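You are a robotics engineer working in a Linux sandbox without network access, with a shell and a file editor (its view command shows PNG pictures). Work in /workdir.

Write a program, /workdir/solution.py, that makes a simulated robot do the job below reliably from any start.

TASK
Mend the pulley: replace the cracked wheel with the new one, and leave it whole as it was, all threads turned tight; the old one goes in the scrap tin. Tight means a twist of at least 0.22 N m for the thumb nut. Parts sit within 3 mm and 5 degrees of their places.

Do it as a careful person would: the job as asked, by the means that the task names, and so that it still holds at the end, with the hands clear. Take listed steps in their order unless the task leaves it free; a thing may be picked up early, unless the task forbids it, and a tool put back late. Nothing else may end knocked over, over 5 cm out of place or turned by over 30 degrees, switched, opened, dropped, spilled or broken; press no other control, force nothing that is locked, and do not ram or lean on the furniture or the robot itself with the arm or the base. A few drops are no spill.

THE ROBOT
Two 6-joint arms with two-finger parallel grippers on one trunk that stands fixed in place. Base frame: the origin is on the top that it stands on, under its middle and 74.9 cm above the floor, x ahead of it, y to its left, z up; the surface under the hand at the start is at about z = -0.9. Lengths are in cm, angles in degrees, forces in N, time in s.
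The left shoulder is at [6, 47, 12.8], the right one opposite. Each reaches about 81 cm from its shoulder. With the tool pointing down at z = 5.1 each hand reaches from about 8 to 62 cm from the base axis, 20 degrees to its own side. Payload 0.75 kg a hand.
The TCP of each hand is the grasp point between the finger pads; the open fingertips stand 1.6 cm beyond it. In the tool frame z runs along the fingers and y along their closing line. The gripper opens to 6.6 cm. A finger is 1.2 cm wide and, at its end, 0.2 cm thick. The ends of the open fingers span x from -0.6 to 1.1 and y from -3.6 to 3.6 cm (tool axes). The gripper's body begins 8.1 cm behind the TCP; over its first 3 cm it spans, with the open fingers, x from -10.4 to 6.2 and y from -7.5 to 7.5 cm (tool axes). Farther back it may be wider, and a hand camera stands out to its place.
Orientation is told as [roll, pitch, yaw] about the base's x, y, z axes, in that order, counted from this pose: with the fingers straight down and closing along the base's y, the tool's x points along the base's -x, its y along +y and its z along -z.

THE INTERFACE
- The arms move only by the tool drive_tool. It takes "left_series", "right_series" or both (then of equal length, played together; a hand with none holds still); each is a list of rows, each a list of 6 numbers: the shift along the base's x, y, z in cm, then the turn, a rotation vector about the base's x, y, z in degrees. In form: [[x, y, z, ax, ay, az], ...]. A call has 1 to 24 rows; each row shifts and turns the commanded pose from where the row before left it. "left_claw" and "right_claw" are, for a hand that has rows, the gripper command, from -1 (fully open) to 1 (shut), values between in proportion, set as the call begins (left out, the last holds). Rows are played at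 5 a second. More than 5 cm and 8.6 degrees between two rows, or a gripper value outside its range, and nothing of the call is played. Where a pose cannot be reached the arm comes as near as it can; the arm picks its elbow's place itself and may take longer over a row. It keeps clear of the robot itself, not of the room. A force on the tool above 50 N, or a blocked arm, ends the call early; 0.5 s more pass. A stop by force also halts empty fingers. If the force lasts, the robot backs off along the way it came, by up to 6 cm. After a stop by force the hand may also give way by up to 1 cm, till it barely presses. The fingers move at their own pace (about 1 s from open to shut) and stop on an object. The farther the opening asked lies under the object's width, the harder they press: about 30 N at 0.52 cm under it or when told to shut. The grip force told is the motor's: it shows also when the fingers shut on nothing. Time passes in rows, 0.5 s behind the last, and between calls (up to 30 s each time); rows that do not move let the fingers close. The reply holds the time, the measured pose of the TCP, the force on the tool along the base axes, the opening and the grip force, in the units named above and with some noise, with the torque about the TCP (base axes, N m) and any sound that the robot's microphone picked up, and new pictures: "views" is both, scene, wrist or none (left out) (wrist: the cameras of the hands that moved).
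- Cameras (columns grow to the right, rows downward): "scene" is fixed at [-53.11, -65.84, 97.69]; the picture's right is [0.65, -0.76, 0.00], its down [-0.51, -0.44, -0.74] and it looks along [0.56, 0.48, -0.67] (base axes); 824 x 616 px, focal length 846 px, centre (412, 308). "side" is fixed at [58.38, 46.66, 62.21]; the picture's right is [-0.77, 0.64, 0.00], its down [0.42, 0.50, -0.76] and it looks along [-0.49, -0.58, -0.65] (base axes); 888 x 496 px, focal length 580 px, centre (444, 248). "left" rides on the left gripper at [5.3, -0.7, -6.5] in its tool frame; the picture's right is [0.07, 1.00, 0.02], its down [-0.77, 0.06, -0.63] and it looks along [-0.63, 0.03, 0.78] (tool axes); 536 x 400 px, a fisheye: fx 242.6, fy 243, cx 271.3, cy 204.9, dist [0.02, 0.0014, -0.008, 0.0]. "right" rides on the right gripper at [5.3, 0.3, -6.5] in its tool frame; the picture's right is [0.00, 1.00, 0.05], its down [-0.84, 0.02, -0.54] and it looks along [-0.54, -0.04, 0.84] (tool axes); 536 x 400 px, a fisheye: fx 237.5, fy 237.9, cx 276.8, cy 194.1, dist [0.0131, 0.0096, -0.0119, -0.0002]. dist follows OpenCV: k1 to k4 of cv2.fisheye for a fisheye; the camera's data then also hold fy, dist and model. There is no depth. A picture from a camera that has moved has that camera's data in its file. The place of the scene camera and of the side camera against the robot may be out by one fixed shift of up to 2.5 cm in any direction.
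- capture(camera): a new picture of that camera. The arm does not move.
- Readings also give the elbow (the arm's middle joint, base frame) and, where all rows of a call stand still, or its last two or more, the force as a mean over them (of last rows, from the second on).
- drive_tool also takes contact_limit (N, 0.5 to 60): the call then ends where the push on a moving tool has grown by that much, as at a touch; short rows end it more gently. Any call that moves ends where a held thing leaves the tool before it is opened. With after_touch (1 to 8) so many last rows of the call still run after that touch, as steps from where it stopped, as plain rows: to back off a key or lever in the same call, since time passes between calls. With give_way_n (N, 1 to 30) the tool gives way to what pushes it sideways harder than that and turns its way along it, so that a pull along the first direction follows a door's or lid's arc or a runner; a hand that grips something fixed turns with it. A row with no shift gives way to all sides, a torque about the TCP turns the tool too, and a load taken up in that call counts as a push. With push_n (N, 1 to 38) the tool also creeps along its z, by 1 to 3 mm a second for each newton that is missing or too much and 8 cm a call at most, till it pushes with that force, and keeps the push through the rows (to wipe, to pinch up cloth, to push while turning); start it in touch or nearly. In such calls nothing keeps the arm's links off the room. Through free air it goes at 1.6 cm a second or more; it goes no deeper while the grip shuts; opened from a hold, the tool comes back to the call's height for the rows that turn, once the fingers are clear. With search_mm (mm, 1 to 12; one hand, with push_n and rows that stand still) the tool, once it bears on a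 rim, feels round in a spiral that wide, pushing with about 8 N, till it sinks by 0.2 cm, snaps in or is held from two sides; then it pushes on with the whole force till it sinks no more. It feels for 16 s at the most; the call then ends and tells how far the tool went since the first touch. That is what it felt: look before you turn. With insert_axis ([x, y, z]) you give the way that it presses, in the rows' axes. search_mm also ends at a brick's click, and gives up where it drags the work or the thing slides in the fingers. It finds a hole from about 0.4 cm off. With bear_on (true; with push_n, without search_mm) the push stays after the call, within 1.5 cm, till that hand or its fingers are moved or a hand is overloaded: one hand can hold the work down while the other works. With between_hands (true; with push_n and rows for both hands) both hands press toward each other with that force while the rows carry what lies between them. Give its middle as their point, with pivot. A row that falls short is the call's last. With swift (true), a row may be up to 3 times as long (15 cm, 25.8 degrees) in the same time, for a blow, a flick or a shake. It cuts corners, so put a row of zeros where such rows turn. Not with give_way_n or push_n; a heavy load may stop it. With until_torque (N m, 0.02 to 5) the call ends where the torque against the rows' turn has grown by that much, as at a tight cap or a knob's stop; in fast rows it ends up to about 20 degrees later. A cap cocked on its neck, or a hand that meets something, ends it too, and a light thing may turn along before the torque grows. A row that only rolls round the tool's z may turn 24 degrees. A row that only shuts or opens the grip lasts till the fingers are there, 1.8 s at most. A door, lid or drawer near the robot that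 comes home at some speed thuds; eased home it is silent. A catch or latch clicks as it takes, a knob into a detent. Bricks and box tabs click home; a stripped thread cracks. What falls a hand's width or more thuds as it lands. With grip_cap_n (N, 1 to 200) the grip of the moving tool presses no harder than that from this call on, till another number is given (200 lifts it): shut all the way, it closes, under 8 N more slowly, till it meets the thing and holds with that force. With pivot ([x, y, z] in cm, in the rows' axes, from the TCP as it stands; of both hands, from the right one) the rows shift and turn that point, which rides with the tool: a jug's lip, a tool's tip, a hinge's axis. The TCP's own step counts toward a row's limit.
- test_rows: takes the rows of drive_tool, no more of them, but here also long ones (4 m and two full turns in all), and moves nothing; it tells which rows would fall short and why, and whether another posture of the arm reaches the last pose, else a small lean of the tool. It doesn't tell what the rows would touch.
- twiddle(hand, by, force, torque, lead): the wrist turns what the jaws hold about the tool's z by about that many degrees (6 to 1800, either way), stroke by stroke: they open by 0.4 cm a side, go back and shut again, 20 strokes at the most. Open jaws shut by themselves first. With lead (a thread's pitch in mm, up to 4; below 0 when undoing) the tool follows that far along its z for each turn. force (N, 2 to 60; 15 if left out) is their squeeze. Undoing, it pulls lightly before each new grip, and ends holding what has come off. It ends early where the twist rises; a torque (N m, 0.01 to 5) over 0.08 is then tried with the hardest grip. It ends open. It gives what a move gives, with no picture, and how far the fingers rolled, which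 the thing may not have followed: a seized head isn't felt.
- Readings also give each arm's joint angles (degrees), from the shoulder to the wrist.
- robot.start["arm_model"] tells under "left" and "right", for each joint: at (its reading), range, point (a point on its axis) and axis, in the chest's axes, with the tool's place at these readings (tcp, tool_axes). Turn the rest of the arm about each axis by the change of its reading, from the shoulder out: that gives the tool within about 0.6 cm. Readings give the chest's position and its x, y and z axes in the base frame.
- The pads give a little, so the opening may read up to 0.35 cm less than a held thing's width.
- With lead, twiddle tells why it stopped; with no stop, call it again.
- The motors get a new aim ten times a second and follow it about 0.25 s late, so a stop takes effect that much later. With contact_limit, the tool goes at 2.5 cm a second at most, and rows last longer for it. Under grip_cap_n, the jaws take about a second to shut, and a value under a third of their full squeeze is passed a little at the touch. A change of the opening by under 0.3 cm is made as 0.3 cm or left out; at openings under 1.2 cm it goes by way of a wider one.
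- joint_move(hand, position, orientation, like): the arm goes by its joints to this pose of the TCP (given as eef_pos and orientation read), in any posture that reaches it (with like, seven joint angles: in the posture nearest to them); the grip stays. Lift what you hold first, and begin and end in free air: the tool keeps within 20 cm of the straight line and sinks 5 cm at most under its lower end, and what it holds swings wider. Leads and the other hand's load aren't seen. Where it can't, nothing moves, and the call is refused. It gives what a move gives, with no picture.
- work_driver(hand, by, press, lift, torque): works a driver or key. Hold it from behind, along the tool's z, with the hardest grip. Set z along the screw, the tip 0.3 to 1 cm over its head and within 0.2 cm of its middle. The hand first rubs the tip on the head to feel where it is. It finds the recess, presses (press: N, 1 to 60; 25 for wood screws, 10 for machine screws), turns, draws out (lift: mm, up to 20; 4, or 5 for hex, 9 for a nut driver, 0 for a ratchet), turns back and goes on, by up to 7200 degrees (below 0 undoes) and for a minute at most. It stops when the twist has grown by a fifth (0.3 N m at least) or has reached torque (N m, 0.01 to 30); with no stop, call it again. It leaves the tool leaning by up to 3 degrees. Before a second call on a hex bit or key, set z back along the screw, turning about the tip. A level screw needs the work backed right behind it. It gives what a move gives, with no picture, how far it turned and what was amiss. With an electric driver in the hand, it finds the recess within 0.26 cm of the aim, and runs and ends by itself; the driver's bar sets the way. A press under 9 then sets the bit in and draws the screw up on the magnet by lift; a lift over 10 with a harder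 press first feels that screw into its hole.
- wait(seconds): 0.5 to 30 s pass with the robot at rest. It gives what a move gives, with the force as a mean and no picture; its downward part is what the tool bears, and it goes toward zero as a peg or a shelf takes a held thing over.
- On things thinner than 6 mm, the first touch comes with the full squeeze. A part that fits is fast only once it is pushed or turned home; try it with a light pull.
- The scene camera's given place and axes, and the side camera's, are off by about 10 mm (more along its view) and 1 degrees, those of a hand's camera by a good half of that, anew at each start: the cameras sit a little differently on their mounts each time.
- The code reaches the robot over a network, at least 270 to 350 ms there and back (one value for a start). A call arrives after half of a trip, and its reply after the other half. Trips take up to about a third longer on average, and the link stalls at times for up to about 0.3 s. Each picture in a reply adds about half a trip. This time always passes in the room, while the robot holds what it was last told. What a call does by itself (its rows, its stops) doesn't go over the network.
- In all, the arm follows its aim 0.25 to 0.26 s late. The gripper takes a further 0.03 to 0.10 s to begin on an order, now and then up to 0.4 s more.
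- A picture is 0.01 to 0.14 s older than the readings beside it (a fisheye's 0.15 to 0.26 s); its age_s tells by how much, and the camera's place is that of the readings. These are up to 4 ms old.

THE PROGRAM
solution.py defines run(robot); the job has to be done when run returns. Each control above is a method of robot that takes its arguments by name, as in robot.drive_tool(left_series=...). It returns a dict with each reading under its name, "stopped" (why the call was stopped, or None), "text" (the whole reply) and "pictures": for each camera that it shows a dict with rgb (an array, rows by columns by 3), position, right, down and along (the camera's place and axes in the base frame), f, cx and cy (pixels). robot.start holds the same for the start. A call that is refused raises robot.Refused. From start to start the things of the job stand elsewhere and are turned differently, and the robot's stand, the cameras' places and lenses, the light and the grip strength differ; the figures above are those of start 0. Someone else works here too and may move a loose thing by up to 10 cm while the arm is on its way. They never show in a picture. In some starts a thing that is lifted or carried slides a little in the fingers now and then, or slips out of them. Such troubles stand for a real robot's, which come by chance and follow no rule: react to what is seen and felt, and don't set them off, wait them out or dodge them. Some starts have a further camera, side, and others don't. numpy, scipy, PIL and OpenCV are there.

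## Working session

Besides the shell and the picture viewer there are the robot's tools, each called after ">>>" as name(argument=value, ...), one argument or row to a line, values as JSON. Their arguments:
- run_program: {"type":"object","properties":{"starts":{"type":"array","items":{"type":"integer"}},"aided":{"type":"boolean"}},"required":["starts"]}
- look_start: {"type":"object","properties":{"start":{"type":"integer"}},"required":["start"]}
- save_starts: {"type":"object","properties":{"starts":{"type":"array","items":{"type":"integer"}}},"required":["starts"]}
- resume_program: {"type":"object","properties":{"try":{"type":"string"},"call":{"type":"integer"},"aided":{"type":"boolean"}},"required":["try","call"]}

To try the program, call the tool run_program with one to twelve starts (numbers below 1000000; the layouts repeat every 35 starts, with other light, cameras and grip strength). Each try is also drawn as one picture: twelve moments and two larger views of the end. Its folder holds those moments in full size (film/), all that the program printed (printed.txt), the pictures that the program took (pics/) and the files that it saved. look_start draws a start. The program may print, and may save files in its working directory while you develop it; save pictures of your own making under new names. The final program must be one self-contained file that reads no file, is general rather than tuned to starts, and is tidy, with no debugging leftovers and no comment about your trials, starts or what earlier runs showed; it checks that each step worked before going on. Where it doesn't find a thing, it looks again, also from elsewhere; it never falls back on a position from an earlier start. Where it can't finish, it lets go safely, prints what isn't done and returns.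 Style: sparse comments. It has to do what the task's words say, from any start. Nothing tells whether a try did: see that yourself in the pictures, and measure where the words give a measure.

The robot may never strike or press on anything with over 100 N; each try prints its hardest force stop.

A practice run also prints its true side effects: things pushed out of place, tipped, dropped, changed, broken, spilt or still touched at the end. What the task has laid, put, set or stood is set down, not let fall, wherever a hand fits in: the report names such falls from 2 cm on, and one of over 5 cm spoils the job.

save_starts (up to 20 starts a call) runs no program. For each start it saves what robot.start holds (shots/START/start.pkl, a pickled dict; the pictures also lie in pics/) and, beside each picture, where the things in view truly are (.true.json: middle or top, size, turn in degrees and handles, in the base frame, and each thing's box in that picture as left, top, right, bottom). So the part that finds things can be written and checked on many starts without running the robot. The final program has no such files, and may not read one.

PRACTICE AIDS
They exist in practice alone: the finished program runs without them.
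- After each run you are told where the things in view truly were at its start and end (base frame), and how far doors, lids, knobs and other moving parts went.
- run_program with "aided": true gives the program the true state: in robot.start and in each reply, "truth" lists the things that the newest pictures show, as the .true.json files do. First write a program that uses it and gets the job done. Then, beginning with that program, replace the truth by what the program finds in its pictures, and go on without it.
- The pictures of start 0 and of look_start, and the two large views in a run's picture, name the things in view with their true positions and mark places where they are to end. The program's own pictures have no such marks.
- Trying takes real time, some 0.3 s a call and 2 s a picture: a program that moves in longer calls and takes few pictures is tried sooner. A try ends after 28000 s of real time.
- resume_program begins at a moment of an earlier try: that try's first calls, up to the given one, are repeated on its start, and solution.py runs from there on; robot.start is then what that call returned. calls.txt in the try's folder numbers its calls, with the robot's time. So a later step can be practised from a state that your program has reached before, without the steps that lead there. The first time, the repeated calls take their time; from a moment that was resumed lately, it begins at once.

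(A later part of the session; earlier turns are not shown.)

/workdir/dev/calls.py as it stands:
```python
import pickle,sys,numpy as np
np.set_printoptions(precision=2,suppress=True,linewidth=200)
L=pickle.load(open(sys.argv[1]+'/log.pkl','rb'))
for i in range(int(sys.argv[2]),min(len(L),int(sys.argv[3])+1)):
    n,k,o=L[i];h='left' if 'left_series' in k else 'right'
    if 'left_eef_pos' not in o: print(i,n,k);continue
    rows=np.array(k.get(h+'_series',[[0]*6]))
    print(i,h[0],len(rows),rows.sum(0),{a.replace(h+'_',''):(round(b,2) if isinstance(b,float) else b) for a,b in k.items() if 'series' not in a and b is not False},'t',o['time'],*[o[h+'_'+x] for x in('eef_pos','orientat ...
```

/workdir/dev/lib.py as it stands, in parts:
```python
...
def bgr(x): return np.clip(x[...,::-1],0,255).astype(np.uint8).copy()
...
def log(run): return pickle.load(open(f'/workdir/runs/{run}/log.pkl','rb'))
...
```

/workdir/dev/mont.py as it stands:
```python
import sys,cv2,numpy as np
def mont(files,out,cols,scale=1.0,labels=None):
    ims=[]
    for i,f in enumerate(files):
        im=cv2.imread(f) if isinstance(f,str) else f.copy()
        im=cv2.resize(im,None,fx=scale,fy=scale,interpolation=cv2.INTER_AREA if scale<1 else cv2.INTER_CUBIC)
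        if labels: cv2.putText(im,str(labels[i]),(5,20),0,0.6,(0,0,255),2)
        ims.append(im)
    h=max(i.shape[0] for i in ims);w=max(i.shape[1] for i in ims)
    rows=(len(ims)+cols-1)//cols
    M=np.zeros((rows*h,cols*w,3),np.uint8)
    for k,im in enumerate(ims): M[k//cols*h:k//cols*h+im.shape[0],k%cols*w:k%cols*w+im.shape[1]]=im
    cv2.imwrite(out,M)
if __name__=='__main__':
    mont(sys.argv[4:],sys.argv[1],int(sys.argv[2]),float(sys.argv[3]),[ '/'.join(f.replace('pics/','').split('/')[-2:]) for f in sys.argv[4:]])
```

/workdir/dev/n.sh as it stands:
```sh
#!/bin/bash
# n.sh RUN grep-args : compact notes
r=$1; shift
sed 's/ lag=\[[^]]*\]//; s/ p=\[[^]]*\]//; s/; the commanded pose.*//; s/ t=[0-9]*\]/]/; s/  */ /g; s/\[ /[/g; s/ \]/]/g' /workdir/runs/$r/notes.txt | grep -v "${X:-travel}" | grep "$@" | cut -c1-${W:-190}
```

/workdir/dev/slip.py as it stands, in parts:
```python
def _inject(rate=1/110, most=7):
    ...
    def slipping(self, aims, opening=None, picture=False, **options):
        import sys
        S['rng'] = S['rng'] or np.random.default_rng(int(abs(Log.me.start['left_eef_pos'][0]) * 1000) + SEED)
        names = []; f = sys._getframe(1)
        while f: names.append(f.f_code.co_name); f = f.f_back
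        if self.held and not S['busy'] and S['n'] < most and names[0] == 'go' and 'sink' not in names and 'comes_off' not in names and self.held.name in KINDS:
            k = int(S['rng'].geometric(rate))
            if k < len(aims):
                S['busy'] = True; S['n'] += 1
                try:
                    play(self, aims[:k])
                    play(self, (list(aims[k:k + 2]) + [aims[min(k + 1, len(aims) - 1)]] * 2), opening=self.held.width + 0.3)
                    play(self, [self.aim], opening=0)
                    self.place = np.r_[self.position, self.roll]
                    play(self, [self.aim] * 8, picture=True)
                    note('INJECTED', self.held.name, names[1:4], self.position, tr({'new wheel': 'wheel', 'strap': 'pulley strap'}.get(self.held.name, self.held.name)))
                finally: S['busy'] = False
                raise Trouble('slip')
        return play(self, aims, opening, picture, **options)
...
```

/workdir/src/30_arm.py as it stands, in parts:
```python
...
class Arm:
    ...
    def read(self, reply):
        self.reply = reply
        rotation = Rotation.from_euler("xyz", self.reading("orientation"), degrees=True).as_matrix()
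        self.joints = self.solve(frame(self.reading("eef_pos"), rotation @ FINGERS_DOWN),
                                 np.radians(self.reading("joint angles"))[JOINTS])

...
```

>>> run_program(
  starts=[140,141,142,143,144,145,146,147,148,171],
  aided=true,
)

```text
start 140: the program ran to its end; ended at 1056 s after 575 calls; force stops 0; side effects: none; picture: runs/023_start140/film.png
truly, at the start (base frame, cm): wheel middle [18.5, 4.8, 3.9], turned -97.0 degrees; wheel middle [2.1, -14.7, -0.2], turned -59.0 degrees; pulley strap middle [18.0, 0.2, 5.4], turned -97.0 degrees; thumb nut middle [18.5, 4.8, 6.8], turned -97.0 degrees; thumb nut middle [17.4, -4.3, 6.8], turned -97.0 degrees; cracked wheel middle [17.4, -4.3, 3.9], turned -97.0 degrees; scrap tin top [14.3, -25.1, -0.6], turned -7.0 degrees; scrap tin middle [14.3, -25.1, 0.4], turned -7.0 degrees
truly, at the end (base frame, cm): wheel middle [18.5, 4.8, 3.9], turned -97.0 degrees; wheel middle [17.5, -4.4, 3.9], turned -6.0 degrees; pulley strap middle [17.9, 0.3, 5.4], turned -97.0 degrees; thumb nut middle [18.5, 4.8, 6.8], turned 109.0 degrees; thumb nut middle [17.4, -4.3, 6.8], turned 141.0 degrees; cracked wheel middle [14.6, -24.9, 0.2], turned 172.0 degrees; scrap tin top [14.3, -25.1, -0.6], turned -7.0 degrees; scrap tin middle [14.3, -25.1, 0.4], turned -7.0 degrees; leaflet middle [45.5, 0.9, 12.6], turned -109.0 degrees
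The pulley is mended.

start 141: the program ran to its end; ended at 1022 s after 581 calls; force stops 0; side effects: none; picture: runs/023_start141/film.png
truly, at the start (base frame, cm): wheel middle [17.0, 8.2, 4.1], turned -90.0 degrees; wheel middle [10.5, -11.8, 0.4], turned -64.0 degrees; pulley strap middle [17.0, 4.1, 5.4], turned -90.0 degrees; thumb nut middle [17.0, 8.2, 6.6], turned -90.0 degrees; thumb nut middle [17.0, 0.0, 6.6], turned -90.0 degrees; cracked wheel middle [17.0, 0.0, 4.1], turned -90.0 degrees; scrap tin top [32.5, -26.3, 0.1], turned -66.0 degrees; leaflet middle [48.3, 10.4, 12.8], turned -99.0 degrees; scrap tin middle [32.5, -26.3, 1.1], turned -66.0 degrees
truly, at the end (base frame, cm): wheel middle [17.0, 8.2, 4.1], turned -90.0 degrees; wheel middle [17.0, 0.0, 4.1], turned -43.0 degrees; pulley strap middle [16.9, 4.1, 5.4], turned -90.0 degrees; thumb nut middle [17.0, 8.2, 6.6], turned -81.0 degrees; thumb nut middle [17.0, 0.0, 6.6], turned -34.0 degrees; cracked wheel middle [32.2, -26.5, 0.8], turned -169.0 degrees; scrap tin top [32.5, -26.4, 0.1], turned -66.0 degrees; scrap tin middle [32.5, -26.4, 1.1], turned -66.0 degrees; leaflet middle [48.3, 10.4, 12.8], turned -99.0 degrees
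The pulley is mended.

start 142: the program ran to its end; ended at 975 s after 558 calls; force stops 0; side effects: none; picture: runs/023_start142/film.png
truly, at the start (base frame, cm): wheel middle [14.6, 12.0, 4.4], turned -84.0 degrees; wheel middle [5.5, -14.9, 0.2], turned 8.0 degrees; pulley strap middle [15.1, 7.3, 5.9], turned -84.0 degrees; thumb nut middle [14.6, 12.0, 7.3], turned -84.0 degrees; thumb nut middle [15.6, 2.6, 7.3], turned -84.0 degrees; cracked wheel middle [15.6, 2.6, 4.4], turned -84.0 degrees; scrap tin top [21.1, -17.2, -0.2], turned -115.0 degrees; leaflet middle [40.6, 0.8, 11.7], turned -78.0 degrees; scrap tin middle [21.1, -17.2, 0.8], turned -115.0 degrees
truly, at the end (base frame, cm): wheel middle [14.6, 12.0, 4.4], turned -84.0 degrees; wheel middle [15.6, 2.6, 4.4], turned 44.0 degrees; pulley strap middle [15.1, 7.2, 5.9], turned -84.0 degrees; thumb nut middle [14.6, 12.0, 7.3], turned 100.0 degrees; thumb nut middle [15.6, 2.6, 7.3], turned 6.0 degrees; cracked wheel middle [21.1, -17.2, 0.6], turned -55.0 degrees; scrap tin top [21.1, -17.1, -0.2], turned -115.0 degrees; scrap tin middle [21.1, -17.1, 0.8], turned -115.0 degrees; leaflet middle [41.9, 0.9, 11.7], turned -79.0 degrees
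The pulley is mended.

start 143: the program ran to its end; ended at 1400 s after 817 calls; force stops 2, the hardest at 64 N; side effects: pulley nut0 on the floor; picture: runs/023_start143/film.png
truly, at the start (base frame, cm): wheel middle [28.9, -4.0, 0.3], turned -78.0 degrees; wheel middle [15.8, 8.7, 4.1], turned -83.0 degrees; pulley strap middle [15.3, 13.0, 5.5], turned -83.0 degrees; thumb nut middle [14.8, 17.3, 6.8], turned -83.0 degrees; thumb nut middle [15.8, 8.7, 6.8], turned -83.0 degrees; cracked wheel middle [14.8, 17.3, 4.1], turned -83.0 degrees; scrap tin top [31.8, -17.1, -0.1], turned -110.0 degrees; leaflet middle [39.5, 23.6, 12.8], turned -90.0 degrees; scrap tin middle [31.8, -17.1, 0.9], turned -110.0 degrees
truly, at the end (base frame, cm): wheel middle [14.8, 17.3, 4.1], turned -30.0 degrees; wheel middle [15.8, 8.7, 4.1], turned -83.0 degrees; pulley strap middle [15.2, 13.1, 5.5], turned -83.0 degrees; thumb nut middle [-14.6, -185.2, -73.0], turned 104.0 degrees; thumb nut middle [3.7, 34.1, 1.0], turned 101.0 degrees; cracked wheel middle [31.8, -16.7, 0.7], turned -149.0 degrees; scrap tin top [31.9, -17.0, -0.1], turned -110.0 degrees; leaflet middle [39.6, 23.6, 12.8], turned -90.0 degrees; scrap tin middle [31.9, -17.0, 0.9], turned -110.0 degrees
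Gave up: the thumb nut was not found. Not done: screw the first nut on; screw the second n

start 144: the program ran to its end; ended at 1116 s after 633 calls; force stops 0; side effects: none; picture: runs/023_start144/film.png
truly, at the start (base frame, cm): wheel middle [8.5, -13.1, 0.5], turned -122.0 degrees; wheel middle [16.6, -0.1, 4.1], turned -88.0 degrees; pulley strap middle [16.5, 4.0, 5.4], turned -88.0 degrees; thumb nut middle [16.4, 8.1, 6.6], turned -88.0 degrees; thumb nut middle [16.6, -0.1, 6.6], turned -88.0 degrees; cracked wheel middle [16.4, 8.1, 4.1], turned -88.0 degrees; scrap tin top [32.5, -24.1, 0.2], turned -85.0 degrees; leaflet middle [39.0, 17.0, 13.2], turned -102.0 degrees; scrap tin middle [32.5, -24.1, 1.1], turned -85.0 degrees
truly, at the end (base frame, cm): wheel middle [16.3, 8.1, 4.1], turned 69.0 degrees; wheel middle [16.6, -0.1, 4.1], turned -88.0 degrees; pulley strap middle [16.5, 3.9, 5.4], turned -88.0 degrees; thumb nut middle [16.4, 8.1, 6.6], turned -43.0 degrees; thumb nut middle [16.6, -0.1, 6.6], turned -24.0 degrees; cracked wheel middle [32.8, -24.6, 0.9], turned -11.0 degrees; scrap tin top [32.5, -24.1, 0.2], turned -85.0 degrees; scrap tin middle [32.5, -24.1, 1.1], turned -85.0 degrees; leaflet middle [39.0, 17.0, 13.2], turned -102.0 degrees
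The pulley is mended.

start 145: the program ran to its end; ended at 1348 s after 786 calls; force stops 0; side effects: none; picture: runs/023_start145/film.png
truly, at the start (base frame, cm): wheel middle [8.4, -12.5, -0.2], turned -92.0 degrees; wheel middle [13.7, 5.6, 3.9], turned -85.0 degrees; pulley strap middle [13.4, 10.2, 5.4], turned -85.0 degrees; thumb nut middle [13.0, 14.8, 6.7], turned -85.0 degrees; thumb nut middle [13.7, 5.6, 6.7], turned -85.0 degrees; cracked wheel middle [13.0, 14.8, 3.9], turned -85.0 degrees; scrap tin top [19.8, -15.2, -0.6], turned -75.0 degrees; leaflet middle [42.6, 5.6, 13.1], turned -80.0 degrees; scrap tin middle [19.8, -15.2, 0.3], turned -75.0 degrees
truly, at the end (base frame, cm): wheel middle [13.0, 14.8, 3.9], turned -164.0 degrees; wheel middle [13.7, 5.6, 3.9], turned -85.0 degrees; pulley strap middle [13.4, 10.2, 5.4], turned -86.0 degrees; thumb nut middle [13.7, 5.6, 6.7], turned -155.0 degrees; thumb nut middle [13.0, 14.8, 6.7], turned -128.0 degrees; cracked wheel middle [20.1, -14.1, 0.2], turned 34.0 degrees; scrap tin top [19.8, -15.2, -0.6], turned -75.0 degrees; scrap tin middle [19.8, -15.2, 0.3], turned -75.0 degrees; leaflet middle [42.6, 5.6, 13.1], turned -80.0 degrees
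The pulley is mended.

start 146: the program ran to its end; ended at 1249 s after 689 calls; force stops 0; side effects: none; picture: runs/023_start146/film.png
truly, at the start (base frame, cm): wheel middle [3.8, -14.3, 0.7], turned -138.0 degrees; wheel middle [17.4, -1.0, 4.4], turned -94.0 degrees; pulley strap middle [17.7, 3.2, 5.8], turned -94.0 degrees; thumb nut middle [18.0, 7.4, 7.1], turned -94.0 degrees; thumb nut middle [17.4, -1.0, 7.1], turned -94.0 degrees; cracked wheel middle [18.0, 7.4, 4.4], turned -94.0 degrees; scrap tin top [25.0, -22.1, 0.4], turned 102.0 degrees; leaflet middle [49.3, -8.2, 13.0], turned -103.0 degrees; scrap tin middle [25.0, -22.1, 1.3], turned 102.0 degrees
truly, at the end (base frame, cm): wheel middle [18.0, 7.5, 4.4], turned 130.0 degrees; wheel middle [17.4, -1.0, 4.4], turned -94.0 degrees; pulley strap middle [17.7, 3.1, 5.8], turned -94.0 degrees; thumb nut middle [18.0, 7.4, 7.1], turned -142.0 degrees; thumb nut middle [17.4, -1.0, 7.1], turned -144.0 degrees; cracked wheel middle [24.7, -22.0, 1.1], turned 12.0 degrees; scrap tin top [25.0, -22.1, 0.4], turned 102.0 degrees; scrap tin middle [25.0, -22.1, 1.3], turned 102.0 degrees; leaflet middle [49.3, -8.2, 13.0], turned -103.0 degrees
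The pulley is mended.

start 147: the program ran to its end; ended at 1233 s after 756 calls; force stops 0; side effects: pulley nut0 on the floor; picture: runs/023_start147/film.png
truly, at the start (base frame, cm): wheel middle [16.8, 17.4, 4.1], turned -84.0 degrees; wheel middle [18.4, -7.6, 0.2], turned -33.0 degrees; pulley strap middle [17.3, 13.1, 5.6], turned -84.0 degrees; thumb nut middle [16.8, 17.4, 6.9], turned -84.0 degrees; thumb nut middle [17.7, 8.7, 6.9], turned -84.0 degrees; cracked wheel middle [17.7, 8.7, 4.1], turned -84.0 degrees; scrap tin top [26.7, -21.3, -0.2], turned -55.0 degrees; leaflet middle [44.4, 12.0, 12.2], turned -89.0 degrees; scrap tin middle [26.7, -21.3, 0.8], turned -55.0 degrees
truly, at the end (base frame, cm): wheel middle [16.8, 17.4, 4.1], turned -85.0 degrees; wheel middle [17.7, 8.7, 4.1], turned -15.0 degrees; pulley strap middle [17.2, 13.0, 5.6], turned -85.0 degrees; thumb nut middle [0.1, 74.5, -73.7], turned -105.0 degrees; thumb nut middle [17.7, 8.7, 6.9], turned 21.0 degrees; cracked wheel middle [26.6, -20.2, 0.6], turned 120.0 degrees; scrap tin top [26.7, -21.2, -0.2], turned -55.0 degrees; scrap tin middle [26.7, -21.2, 0.8], turned -55.0 degrees; leaflet middle [44.4, 12.0, 12.2], turned -89.0 degrees
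Gave up: stopped in row 5 (left hand): the held thing left the tool; the commanded pose is

start 148: the program ran to its end; ended at 365 s after 204 calls; force stops 0; side effects: none; picture: runs/023_start148/film.png
truly, at the start (base frame, cm): wheel middle [13.5, 12.8, 4.7], turned -84.0 degrees; wheel middle [16.1, -21.0, 0.6], turned 107.0 degrees; pulley strap middle [14.0, 8.3, 6.2], turned -84.0 degrees; thumb nut middle [13.5, 12.8, 7.5], turned -84.0 degrees; thumb nut middle [14.5, 3.7, 7.5], turned -84.0 degrees; cracked wheel middle [14.5, 3.7, 4.7], turned -84.0 degrees; scrap tin top [1.6, -25.8, 0.2], turned 90.0 degrees; leaflet middle [46.0, 2.4, 12.7], turned -100.0 degrees; scrap tin middle [1.6, -25.8, 1.2], turned 90.0 degrees
truly, at the end (base frame, cm): wheel middle [13.5, 12.8, 4.7], turned -84.0 degrees; wheel middle [16.1, -21.0, 0.6], turned 107.0 degrees; pulley strap middle [14.0, 8.3, 6.2], turned -84.0 degrees; thumb nut middle [13.5, 12.8, 7.5], turned -84.0 degrees; thumb nut middle [27.7, 20.3, 1.4], turned -37.0 degrees; cracked wheel middle [14.5, 3.7, 4.7], turned -84.0 degrees; scrap tin top [1.6, -25.8, 0.2], turned 90.0 degrees; scrap tin middle [1.6, -25.8, 1.2], turned 90.0 degrees; leaflet middle [46.0, 2.4, 12.7], turned -100.0 degrees
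Gave up: the thumb nut is not seen under the hand. Not done: take the first nut off; take

start 171: the program ran to its end; ended at 963 s after 470 calls; force stops 0; side effects: pulley worn on the floor; pulley worn was dropped, not set down; picture: runs/023_start171/film.png
truly, at the start (base frame, cm): wheel middle [6.0, -8.4, 0.4], turned -8.0 degrees; wheel middle [16.9, -2.1, 4.5], turned -93.0 degrees; pulley strap middle [17.2, 2.5, 6.1], turned -93.0 degrees; thumb nut middle [17.4, 7.2, 7.4], turned -93.0 degrees; thumb nut middle [16.9, -2.1, 7.4], turned -93.0 degrees; cracked wheel middle [17.4, 7.2, 4.5], turned -93.0 degrees; scrap tin top [1.8, -21.4, 0.0], turned -165.0 degrees; leaflet middle [38.8, 3.3, 12.3], turned -75.0 degrees; scrap tin middle [1.8, -21.4, 1.0], turned -165.0 degrees
truly, at the end (base frame, cm): wheel middle [6.0, -8.4, 0.4], turned -8.0 degrees; wheel middle [16.9, -2.1, 4.5], turned -93.0 degrees; pulley strap middle [21.6, 28.9, 0.2], turned -93.0 degrees; thumb nut middle [14.3, 21.1, 0.5], turned 154.0 degrees; thumb nut middle [20.8, -16.1, 0.5], turned -178.0 degrees; cracked wheel middle [-36.8, -5.6, -73.6], turned 97.0 degrees; scrap tin top [1.8, -21.4, 0.0], turned -165.0 degrees; scrap tin middle [1.8, -21.4, 1.0], turned -165.0 degrees; leaflet middle [38.8, 3.3, 12.3], turned -75.0 degrees
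Gave up: the cracked wheel was not found. Not done: put the cracked wheel in the tin; fit
```

```bash
cd /workdir && for r in runs/023_*; do r=${r#runs/}; echo "== $r"; W=170 dev/n.sh $r -E "INJECTED|TROUBLE" | grep -v "TROUBLE slip" | sed "s/INJECTED //; s/TROUBLE/  T/; s/'//g"; done
```

```text
== 023_start140
[234] cracked wheel [creep, set_down, scrap] [14.8 -24.6 5.83] [([13.8, -24.8, 0.2], -125.0, 0)]
[482] thumb nut [rise, take, bring] [16.84 19.07 3.06] [([16.4, 19.3, -0.1], 152.0, 0), ([17.4, -4.3, 6.8], 141.0, 0)]
== 023_start141
[221] cracked wheel [set_down, scrap, bring] [33.21 -25.64 7.22] [([31.4, -25.8, 0.8], -126.0, 0)]
[360]   T stopped in row 7 (left hand): the held thing left the tool
== 023_start142
[204] cracked wheel [rise, take, bring] [15.72 3.03 12.84] [([15.6, 2.7, 4.4], -82.0, 0)]
[327] strap [creep, slip_on, seat] [15.34 7.01 10.45] [([27.0, 8.0, -0.1], -55.0, 180)]
[336]   T the strap is not seen under the hand
== 023_start143
[316]   T the new wheel is not seen under the hand
[343] new wheel [rise, take, bring] [28.25 -2.76 6.3] [([27.2, -2.4, 0.3], -67.0, 0), ([15.8, 8.7, 4.1], -83.0, 0)]
[587]   T stopped in row 1 (left hand): the force on the tool passed its limit at 64 N (the readings are from after the stop)
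[630]   T stopped in row 1 (left hand): the force on the tool passed its limit at 62 N (the readings are from after the stop)
[693]   T stopped in row 9 (left hand): the held thing left the tool
[728] thumb nut [rise, take, bring] [24.33 22.59 13.7] [([-43.2, -67.4, -73.0], 104.0, 90), ([3.7, 34.1, 1.0], 101.0, 90)]
[758]   T the thumb nut was not found
[787]   T the thumb nut was not found
[816]   T the thumb nut was not found
== 023_start144
[520]   T the fingers came off the nut
== 023_start145
[174] thumb nut [creep, set_down, lay_down] [25.33 34.09 5.17] [([21.1, 19.5, -0.1], 169.0, 0), ([25.8, 33.3, -0.1], -101.0, 0)]
[306]   T the fingers did not get round the cracked wheel
[359] cracked wheel [rise, take, bring] [27.37 -4.23 5.45] [([27.8, -3.9, -0.2], 158.0, 0)]
[449]   T the new wheel is not seen under the hand
[518] new wheel [rise, take, bring] [25.7 2.12 12.63] [([26.5, 2.2, -0.2], 137.0, 0), ([13.7, 5.6, 3.9], -85.0, 0)]
== 023_start146
[338]   T the new wheel is not seen under the hand
[405] new wheel [slip_on, seat, bring] [18.89 7.61 11.55] [([18.0, 7.4, 4.4], 130.0, 0), ([17.4, -1.0, 4.4], -94.0, 0)]
== 023_start147
[338]   T stopped in row 8 (left hand): the held thing left the tool
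[365] new wheel [rise, take, bring] [16.9 -6.41 13.65] [([16.8, 17.4, 4.1], -84.0, 0), ([17.4, -5.4, 0.2], -6.0, 0)]
[460] strap [slip_on, seat, bring] [17.46 12.8 11.9] [([17.2, 13.1, 5.6], -84.0, 0)]
[620] thumb nut [slip_on, start_nut, bring] [17.08 17.72 11.71] [([0.1, 74.5, -73.7], -105.0, 0), ([17.7, 8.7, 6.9], 21.0, 0)]
[626]   T the nut is not seen on its stud
[648]   T stopped in row 6 (left hand): the held thing left the tool
[670]   T stopped in row 6 (left hand): the held thing left the tool
[691]   T stopped in row 6 (left hand): the held thing left the tool
[711]   T stopped in row 6 (left hand): the held thing left the tool
[732]   T stopped in row 6 (left hand): the held thing left the tool
[752]   T stopped in row 5 (left hand): the held thing left the tool
== 023_start148
[161]   T stopped in row 8 (left hand): the held thing left the tool
[172]   T the thumb nut is not seen under the hand
[178]   T the thumb nut is not seen under the hand
[184]   T the thumb nut is not seen under the hand
[190]   T the thumb nut is not seen under the hand
[196]   T the thumb nut is not seen under the hand
[202]   T the thumb nut is not seen under the hand
== 023_start171
[295]   T the cracked wheel was not found
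[324]   T the cracked wheel was not found
[353]   T the cracked wheel was not found
[382]   T the cracked wheel was not found
[411]   T the cracked wheel was not found
[440]   T the cracked wheel was not found
[469]   T the cracked wheel was not found
```

```bash
cd /workdir && X=xxx W=200 dev/n.sh 023_start171 -A32 "STEP put the cracked"; W=200 dev/n.sh 023_start143 -B8 -A6 "TROUBLE stopped in row 1 " | head -60
```

```text
[200] STEP put the cracked wheel in the tin
[200] best_yaw cracked wheel [17.88 6.89 5.11 -0.33] 0.46
[201] travel left [21.7 28.76 13.2 -0.76] [17.9 7.19 13.2 -0.33] 4.97
[203] bearings 0.92 [-0.02 -0.04 -0.01 -0.02 -0.02 -0.02]
[203] travel left [17.9 7.19 13.2 -0.33] [17.88 6.89 13.2 -0.33] 4.96
[206] close_on cracked wheel [0.65] [17.9 7.19 3.31] [-0.04 0.02 -0.01 0. 0. 0.]
[218] down [-0.07 0.02 0.02] roll=-18.9 F=[0.7, -1.1, 2.8] Tz=0.06 w=6.61 g=0.1 
[219] shut [-0.14 0.02 0.02] 5.91 roll=-19.0 F=[-0.8, 0.8, 0.0] Tz=0.08 w=5.82 g=32.9 
[221] grasp cracked wheel 0.72 [0.28 0.15 1.82] [0.29 -0.02 1.88] [-1.42 -0.12] -0.00
[221] grasp cracked wheel 0.72 [0.29 -0.02 1.88] [0.24 -0.02 1.93] [-0.03 -0.2] 0.00
[221] lay_down cracked wheel [27.06 -1.71 1.12 -2.02] 1.11
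[221] travel left [17.88 6.89 13.2 -0.33] [27.06 -1.71 13.2 -2.02] 3.73
[223] grasp cracked wheel 0.89 [0.24 -0.02 1.93] [0.27 -0.01 1.9] [-0.96 -0.11] 0.00
[223] grasp cracked wheel 0.88 [0.27 -0.01 1.9] [0.21 -0.01 1.96] [-0.03 0.05] -0.00
[236] set_down cracked wheel -0.22 roll=-115.9 F=[1.3, -2.3, 8.0] Tz=0.0 w=5.82 g=33.2 
[239] travel left [27.09 -1.62 13.2 -2.02] [20. 35. 24. 0.71] 3.80
[240] best_yaw cracked wheel [27.02 -1.53 0.77 1.61] 1.02
[241] travel right [20. -35. 24. -0.71] [27.02 -1.53 13.2 1.61] 4.44
[243] recognise cracked wheel 0.59 0.83 [27.19 -1.74 -0.8] [27.32 -1.81 -0.81] -180.00
[245] close_on cracked wheel [1.] [27.32 -1.81 -0.81] [0. -0.07 -0.12 -0. -0. 0.]
[258] down [0.05 0.03 0.04] roll=92.5 F=[0.4, 2.4, 4.0] Tz=0.07 w=6.55 g=0.0 
[259] shut [-0.03 -0.11 -0.06] 5.91 roll=92.3 F=[1.6, 3.3, 1.2] Tz=0.11 w=5.8 g=32.9 
[261] grasp cracked wheel 0.83 [0.29 -0.13 1.74] [0.27 -0.02 1.69] [0.14 0.2] -0.00
[261] grasp cracked wheel 0.85 [0.27 -0.02 1.69] [0.28 -0.02 1.69] [0. 0.11] 0.00
[261] travel right [27.04 -1.77 13.2 1.61] [-12.78 -22.51 23.2 -0.39] 2.26
[265] INJECTED cracked wheel ['travel', 'find_tin', 'scrap'] [-9.47 -20.94 23.13] [([-36.8, -5.6, -73.6], 97.0, 0)]
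[265] TROUBLE slip
[267] best_yaw cracked wheel [-9.07 -21.19 1. -2.15] -2.26
[268] travel right [-9.47 -20.94 23.13 -0.23] [-9.07 -21.19 13.2 -2.15] 2.51
[270] not recognised cracked wheel [np.float64(0.3365009129047394)]
[270] travel right [-9.07 -21.19 13.2 -2.15] [7. -23. 25. -1.53] 2.51
[272] not recognised cracked wheel [np.float64(0.3010762631893158)]
[272] travel right [7. -23. 25. -1.53] [14. -32. 22. -1.08] 3.00
[563] grasp thumb nut 0.73 [0.09 0.03 2.08] [0.1 -0.02 2.19] [-0.45 0.09] -0.00
[563] grasp thumb nut 0.73 [0.1 -0.02 2.19] [0.07 -0.02 2.21] [-0. 0.11] -0.00
[563] lay_down thumb nut [7.77 18.63 1.74 1.63] -0.79
[565] grasp thumb nut 0.82 [0.07 -0.02 2.21] [-0.05 -0.01 2.3] [1.01 0.04] 0.01
[565] grasp thumb nut 0.82 [-0.05 -0.01 2.3] [-0.03 -0.01 2.31] [0. -0.06] 0.01
[578] set_down thumb nut -0.36 roll=93.8 F=[-0.1, 3.0, 15.3] Tz=0.01 w=2.77 g=32.9 
[585] flip [-0.31 -0.33 3.51] roll=93.2 F=[-5.6, 10.3, 34.3] Tz=0.34 w=4.3 g=0.0 []
[587] STOPPED stopped in row 1 (left hand): the force on the tool passed its limit at 64 N (the readings are from after the stop)
[587] TROUBLE stopped in row 1 (left hand): the force on the tool passed its limit at 64 N (the readings are from after the stop)
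[588] best_yaw thumb nut [7.58 18.34 1.34 -1.51] 0.22
[591] recognise thumb nut 0.77 0.88 [7.56 18.25 -0.46] [7.5 18.32 -0.47] -0.00
[593] close_on thumb nut [0.47 0.73] [7.5 18.32 -0.47] [-0.01 0.02 -0.29 0. -0. 0.]
[604] down [-0.03 0.08 0.01] roll=-86.1 F=[1.0, 0.2, 2.7] Tz=-0.06 w=4.4 g=0.1 ['stops so far: 1, the hardest at 64 N']
[605] shut [-0.07 0.05 0.] 2.92 roll=-86.0 F=[-0.7, -1.7, 0.4] Tz=0.02 w=2.77 g=32.9 ['stops so far: 1, the hardest at 64 N']
[607] grasp thumb nut 0.70 [0.14 0.05 2.15] [-0.1 -0.01 2.32] [-0.09 0.22] -0.01
[607] grasp thumb nut 0.70 [-0.1 -0.01 2.32] [-0.09 -0.01 2.3] [-0.01 0.22] -0.01
[607] lay_down thumb nut [7.61 18.6 1.83 1.64] -0.79
[609] grasp thumb nut 0.80 [-0.09 -0.01 2.3] [-0.01 -0.01 2.19] [2.36 0.05] 0.00
[609] grasp thumb nut 0.75 [-0.01 -0.01 2.19] [0.11 -0.01 2.13] [0.01 -0.3] 0.02
[621] set_down thumb nut -0.23 roll=93.7 F=[1.4, 1.2, 10.6] Tz=0.01 w=2.77 g=32.9 ['stops so far: 1, the hardest at 64 N']
[628] flip [-0.26 -0.39 3.46] roll=93.5 F=[-4.7, 8.6, 30.4] Tz=0.29 w=4.32 g=0.1 ['stops so far: 1, the hardest at 64 N'] []
[630] STOPPED stopped in row 1 (left hand): the force on the tool passed its limit at 62 N (the readings are from after the stop)
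[630] TROUBLE stopped in row 1 (left hand): the force on the tool passed its limit at 62 N (the readings are from after the stop)
[631] best_yaw thumb nut [7.63 18.72 1.44 -1.5] 0.12
[634] recognise thumb nut 0.77 0.87 [7.61 18.63 -0.46] [7.45 18.53 -0.47] 0.00
[636] close_on thumb nut [0.5 0.75] [7.45 18.53 -0.47] [0.02 -0.05 -0.24 -0. -0. 0.]
[647] down [-0.11 0.11 0.02] roll=-85.5 F=[1.3, -1.6, 2.7] Tz=-0.06 w=4.4 g=0.0 ['stops so far: 2, the hardest at 64 N']
[648] shut [-0.11 0.12 0.01] 2.92 roll=-85.5 F=[0.6, 0.0, 0.2] Tz=-0.09 w=2.77 g=32.7 ['stops so far: 2, the hardest at 64 N']
[650] grasp thumb nut 0.75 [0.18 0.13 2.16] [0.14 -0.02 2.2] [1.47 -0.01] 0.02
```

View /workdir/runs/023_start171/film.png

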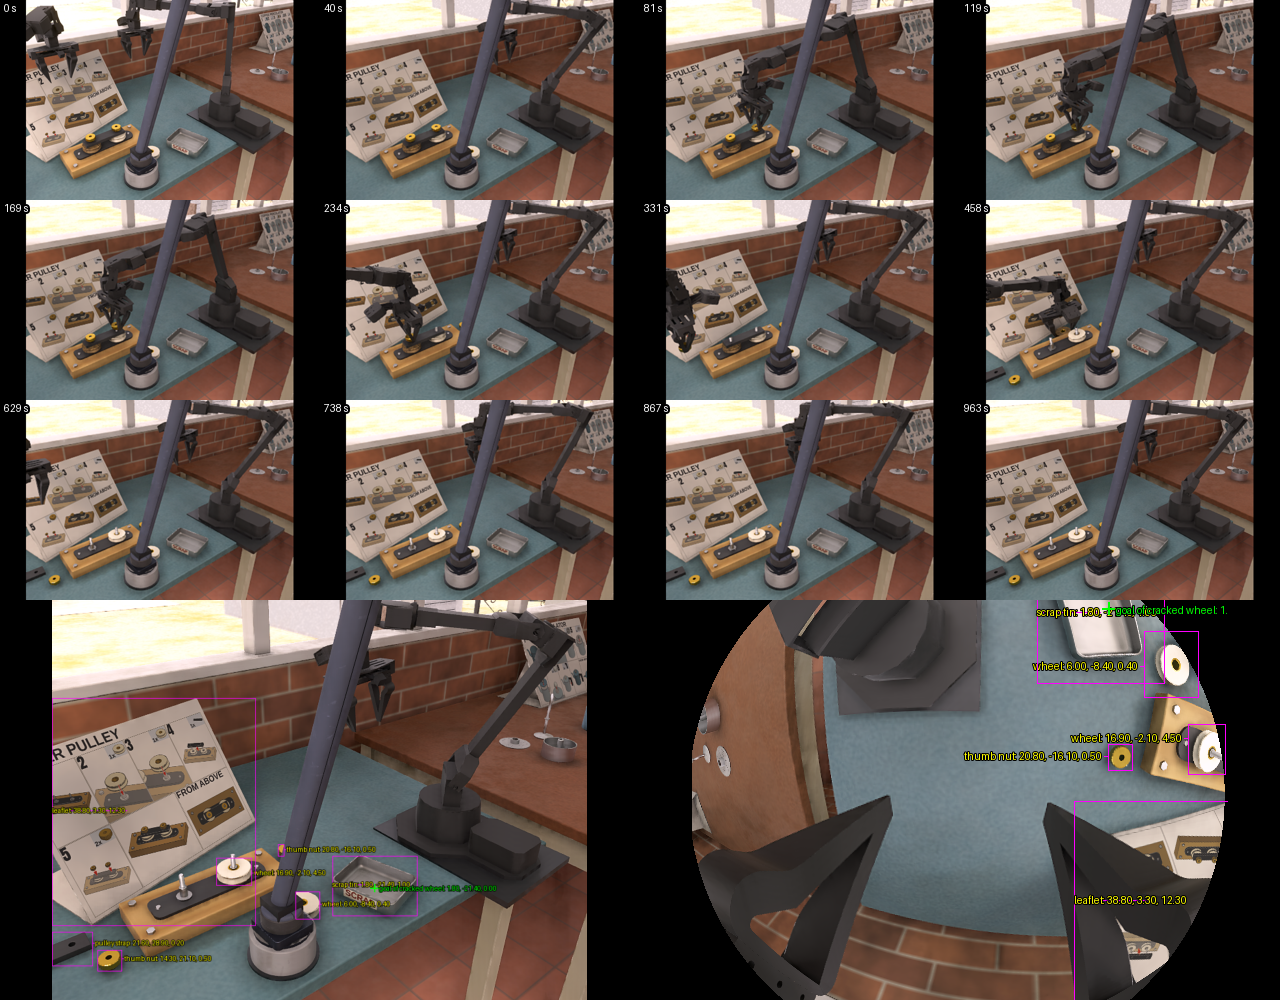

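```bash
cd /workdir && for r in runs/023_*; do r=${r#runs/}; X=xxx W=170 dev/n.sh $r -E "INJECTED.*travel" | sed "s/INJECTED /$r /; s/'//g"; done; python dev/calls.py runs/023_start143 580 588 | cut -c1-220; W=170 dev/n.sh 023_start143 -E "lay_down|flip|recognise th|close_on th" | tail -22; cat dev/plan.py; ls runs/023_start143/film
```

```text
[249] 023_start141 cracked wheel [travel, hover, set_down] [29.31 -22.36 17.04] [([24.7, -20.1, 0.4], -124.0, 0)]
[492] 023_start143 thumb nut [travel, hover, take_bearings] [21.15 26.96 13.2] []
[263] 023_start144 cracked wheel [travel, hover, set_down] [33.75 -27.01 15.55] [([36.4, -39.0, 0.5], -16.0, 180)]
[141] 023_start145 thumb nut [travel, hover, set_down] [21.67 20.43 13.21] [([21.1, 19.5, -0.1], 169.0, 0), ([20.5, 28.3, -0.1], -150.0, 0)]
[332] 023_start145 cracked wheel [travel, find_tin, scrap] [28.54 -10.17 17.53] [([28.0, -4.1, -0.2], 162.0, 0)]
[70] 023_start148 thumb nut [travel, hover, set_down] [26.44 13.08 13.65] []
[265] 023_start171 cracked wheel [travel, find_tin, scrap] [-9.47 -20.94 23.13] [([-36.8, -5.6, -73.6], 97.0, 0)]
580 l 1 [ 0.01  0.   -0.    0.46  0.02  0.02] {'claw': -0.34} t 958.6 [7.82, 18.16, 1.37] [0.0, -2.2, 5.8] [1.5, 3.1, -3.1] [-0.09, 0.05, -0.09] 4.46 0.0
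581 l 9 [ 0.28 -0.12 12.69 -0.97 -0.79  1.34] {} t 961.3 [7.92, 17.76, 13.7] [-0.5, -2.7, 6.9] [0.4, -0.3, -4.7] [-0.08, 0.05, -0.06] 4.46 0.1
582 l 6 [  0.25   0.86 -11.13   2.13   0.64  -0.09] {} t 963.4 [8.31, 18.38, 3.58] [0.0, -2.5, 7.0] [-0.5, -1.2, 3.2] [0.14, 0.03, -0.06] 4.46 0.1
583 l 10 [ 0.37  0.22 -0.61 -2.18 36.06  0.2 ] {} t 966.3 [8.09, 18.76, 2.88] [2.9, 33.7, 7.5] [-5.4, 3.8, 5.7] [-0.21, -0.43, 0.01] 4.45 0.0
584 l 4 [ 0.05  0.65 -1.65  0.62  0.45  0.2 ] {} t 968.0 [8.1, 18.55, 2.79] [0.7, 34.7, 5.3] [-6.4, 10.6, 34.5] [-1.33, -1.6, 0.32] 4.3 0.0
585 l 2 [0. 0. 0. 0. 0. 0.] {'views': 'wrist'} t 969.2 [8.1, 18.55, 2.79] [0.7, 34.7, 5.3] [-5.6, 10.3, 34.3] [-1.3, -1.59, 0.34] 4.3 0.0
586 l 1 [ 0.3   0.01 -0.72  0.08 -0.51  0.44] {'claw': 1.0} t 971.0 [7.9, 17.76, 2.55] [-0.7, 34.6, 4.9] [-13.1, 6.1, 41.8] [-1.06, -2.85, 0.38] 0.91 33.0
587 l 1 [-0.  0.  0.  0.  0. -0.] {'claw': -0.34} t 972.1 [7.65, 18.35, 2.21] [0.7, 35.4, 5.5] [-0.5, -0.3, -4.9] [-0.13, -0.07, 0.04] 3.98 0.2 stops so far: 1, the hardest at 64 N stopped in row 1 (left hand): the force
588 l 11 [  0.56  -1.42  10.51   2.74 -38.46   0.84] {} t 975.2 [8.65, 16.83, 12.52] [0.1, -3.5, 6.0] [2.5, 0.3, -4.3] [-0.1, 0.02, -0.08] 1.18 0.0 stops so far: 1, the hardest at 64 N
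[628] flip [-0.26 -0.39 3.46] roll=93.5 F=[-4.7, 8.6, 30.4] Tz=0.29 w=4.32 g=0.1 ['stops so far: 1, the hardest at 64 N'] []
[634] recognise thumb nut 0.77 0.87 [7.61 18.63 -0.46] [7.45 18.53 -0.47] 0.00
[636] close_on thumb nut [0.5 0.75] [7.45 18.53 -0.47] [0.02 -0.05 -0.24 -0. -0. 0.]
[650] lay_down thumb nut [7.92 17.96 1.68 1.63] -0.80
[672] flip [-0.28 -0.43 3.27] roll=93.9 F=[-2.5, 4.3, 23.6] Tz=0.19 w=4.35 g=0.1 ['stops so far: 2, the hardest at 64 N'] [([24.5, 22.5, 0.3], 121.0, 0), ([7.6, 17.0, 0.3
[678] recognise thumb nut 0.77 0.88 [7.71 17.1 -0.46] [7.68 17.19 -0.47] -0.00
[680] close_on thumb nut [0.47 0.78] [7.68 17.19 -0.47] [0.05 0.01 -0.19 0. -0. -0.]
[699] recognise thumb nut 0.56 0.33 [3.51 34.21 -0.46] [3.67 35.09 -0.46] 180.00
[701] recognise thumb nut 0.53 0.37 [3.6 34.8 -0.46] [3.9 35.25 -0.46] -180.00
[703] recognise thumb nut 0.65 0.40 [3.6 34.4 -0.46] [3.29 34.15 -0.46] -180.00
[705] recognise thumb nut 0.59 0.22 [3.2 34. -0.46] [2.76 33.52 -0.46] -180.00
[707] recognise thumb nut 0.83 1.00 [23.6 22.8 1.26] [23.65 22.63 1.26] -180.00
[710] recognise thumb nut 0.85 0.67 [23.85 23.13 1.26] [23.87 23.1 1.26] -180.00
[712] close_on thumb nut [1. 0.67] [23.87 23.1 1.26] [0.39 -0.33 -1.48 0. 0. 0.]
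[739] recognise thumb nut 0.51 0.35 [3.6 34.8 -0.46] [4. 35.02 -0.46] 0.00
[741] recognise thumb nut 0.55 0.33 [3.2 34. -0.46] [2.85 33.39 -0.46] -0.00
[745] recognise thumb nut 0.62 0.42 [3.6 34.4 -0.46] [3.37 34.28 -0.46] -0.00
[770] recognise thumb nut 0.55 0.22 [3.2 34. -0.46] [2.8 33.35 -0.46] -0.00
[774] recognise thumb nut 0.63 0.40 [3.6 34.4 -0.46] [3.38 34.15 -0.46] -0.00
[797] recognise thumb nut 0.53 0.28 [3.6 34.8 -0.46] [3.97 34.98 -0.46] -0.00
[799] recognise thumb nut 0.56 0.27 [3.2 34. -0.46] [2.82 33.46 -0.46] 0.00
[803] recognise thumb nut 0.64 0.40 [3.6 34.4 -0.46] [3.37 34.23 -0.46] 0.00
exec(open('/workdir/dev/lib.py').read())
OUT=[]
def note(*a):
    if a[0]=='lay_down': OUT.append(f"{a[1][:5]}({a[2][0]:.0f},{a[2][1]:.0f}):{a[3]:.1f}")
    if a[0]=='best_yaw': OUT.append(f"y:{a[3]:.1f}")
    if a[0]=='stroke_range': OUT.append(f"s:{np.ptp(a[1]):.0f}/{a[2]:.1f}")
def sd(self,arm,thing,p,yaw): thing.pose=level(p,yaw);thing.seated=False
Job.set_down=sd
for i in range(35):
    class R: start=start(i)
    T=truth(i);j=Job(R);b=j.bench;b.pose,b.scale=T['B'],T['s'];OUT.clear()
    k=int(np.argmin([norm(b.point(s,0)[:2]-T['cracked wheel']['centre'][:2]) for s in STUDS]))
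    j.old,j.new,j.tin=CrackedWheel(1,STUDS[k]),Wheel(b.scale,STUDS[k]),Tin(1.0);b.things=[*j.nuts,j.strap,j.old,Wheel(1,STUDS[1-k])]
    for p in b.things: p.scale=b.scale;p.pose=b.seat_of(p);p.seated=True
    for t,n in((j.new,'new'),(j.tin,'scrap tin')): t.pose=level([*T[n]['centre'][:2],b.z],T[n]['yaw']*DEG);b.things.append(t)
    xy=TABLE.xy[::2,::2];H=np.maximum(0,-4-xy[...,0])*1.5
    if 'leaflet' in T:
        l=T['leaflet'];P=level(l['centre'],l['yaw']*DEG);w,d,h=l['size'];q=carry(inverse(P),at_height(xy,0));sg=np.sign(carry(inverse(P),b.pose[:3,3])[1])
        H=np.maximum(H,(np.abs(q[...,0])<w/2)*np.clip((d/2-sg*q[...,1])*1.5,0,29))
    b.open_air=.8*distance_transform_edt(H.T[...,None]<=np.arange(0,48,.8))
    for p in(*j.nuts,j.strap):
        a=j.nearest_arm(p.position)
        if p is not j.strap: j.stroke_range(a,p)
        j.lay_down(a,p)
    for p,goal in((j.old,j.tin.position),(j.new,b.seat_of(j.new)[:3,3])):
        a=j.nearest_arm(p.position,goal)
        if not(a.reaches(p.position) and a.reaches(goal)):
            try: j.lay_down(j.nearest_arm(p.position),p,j.nearest_arm(goal));j.best_yaw(j.nearest_arm(goal),p,p.pose)
            except Trouble as e: OUT.append('NOROOM')
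        p.pose=level(goal)
    print(i,*OUT)
00_0s.png
01_54s.png
02_92s.png
03_148s.png
04_240s.png
05_332s.png
06_514s.png
07_673s.png
08_828s.png
09_1019s.png
10_1193s.png
11_1400s.png
```

```bash
cd /workdir && cat > dev/pic.py <<'EOF'
exec(open('/workdir/dev/lib.py').read())
ims=[];labs=[]
for a in sys.argv[1:]:
    if '_' in a: r=a;continue
    for c,p in log(r)[int(a)][2]['pictures'].items(): ims.append(bgr(p['rgb']));labs.append(f'{r} {a} {c}')
mont(ims,'/tmp/w.png',min(len(ims),2 if len(ims)==4 else 3),labels=labs)
EOF
python dev/pic.py 023_start143 565 585 023_start148 170 172
```

```text
(no output)
```

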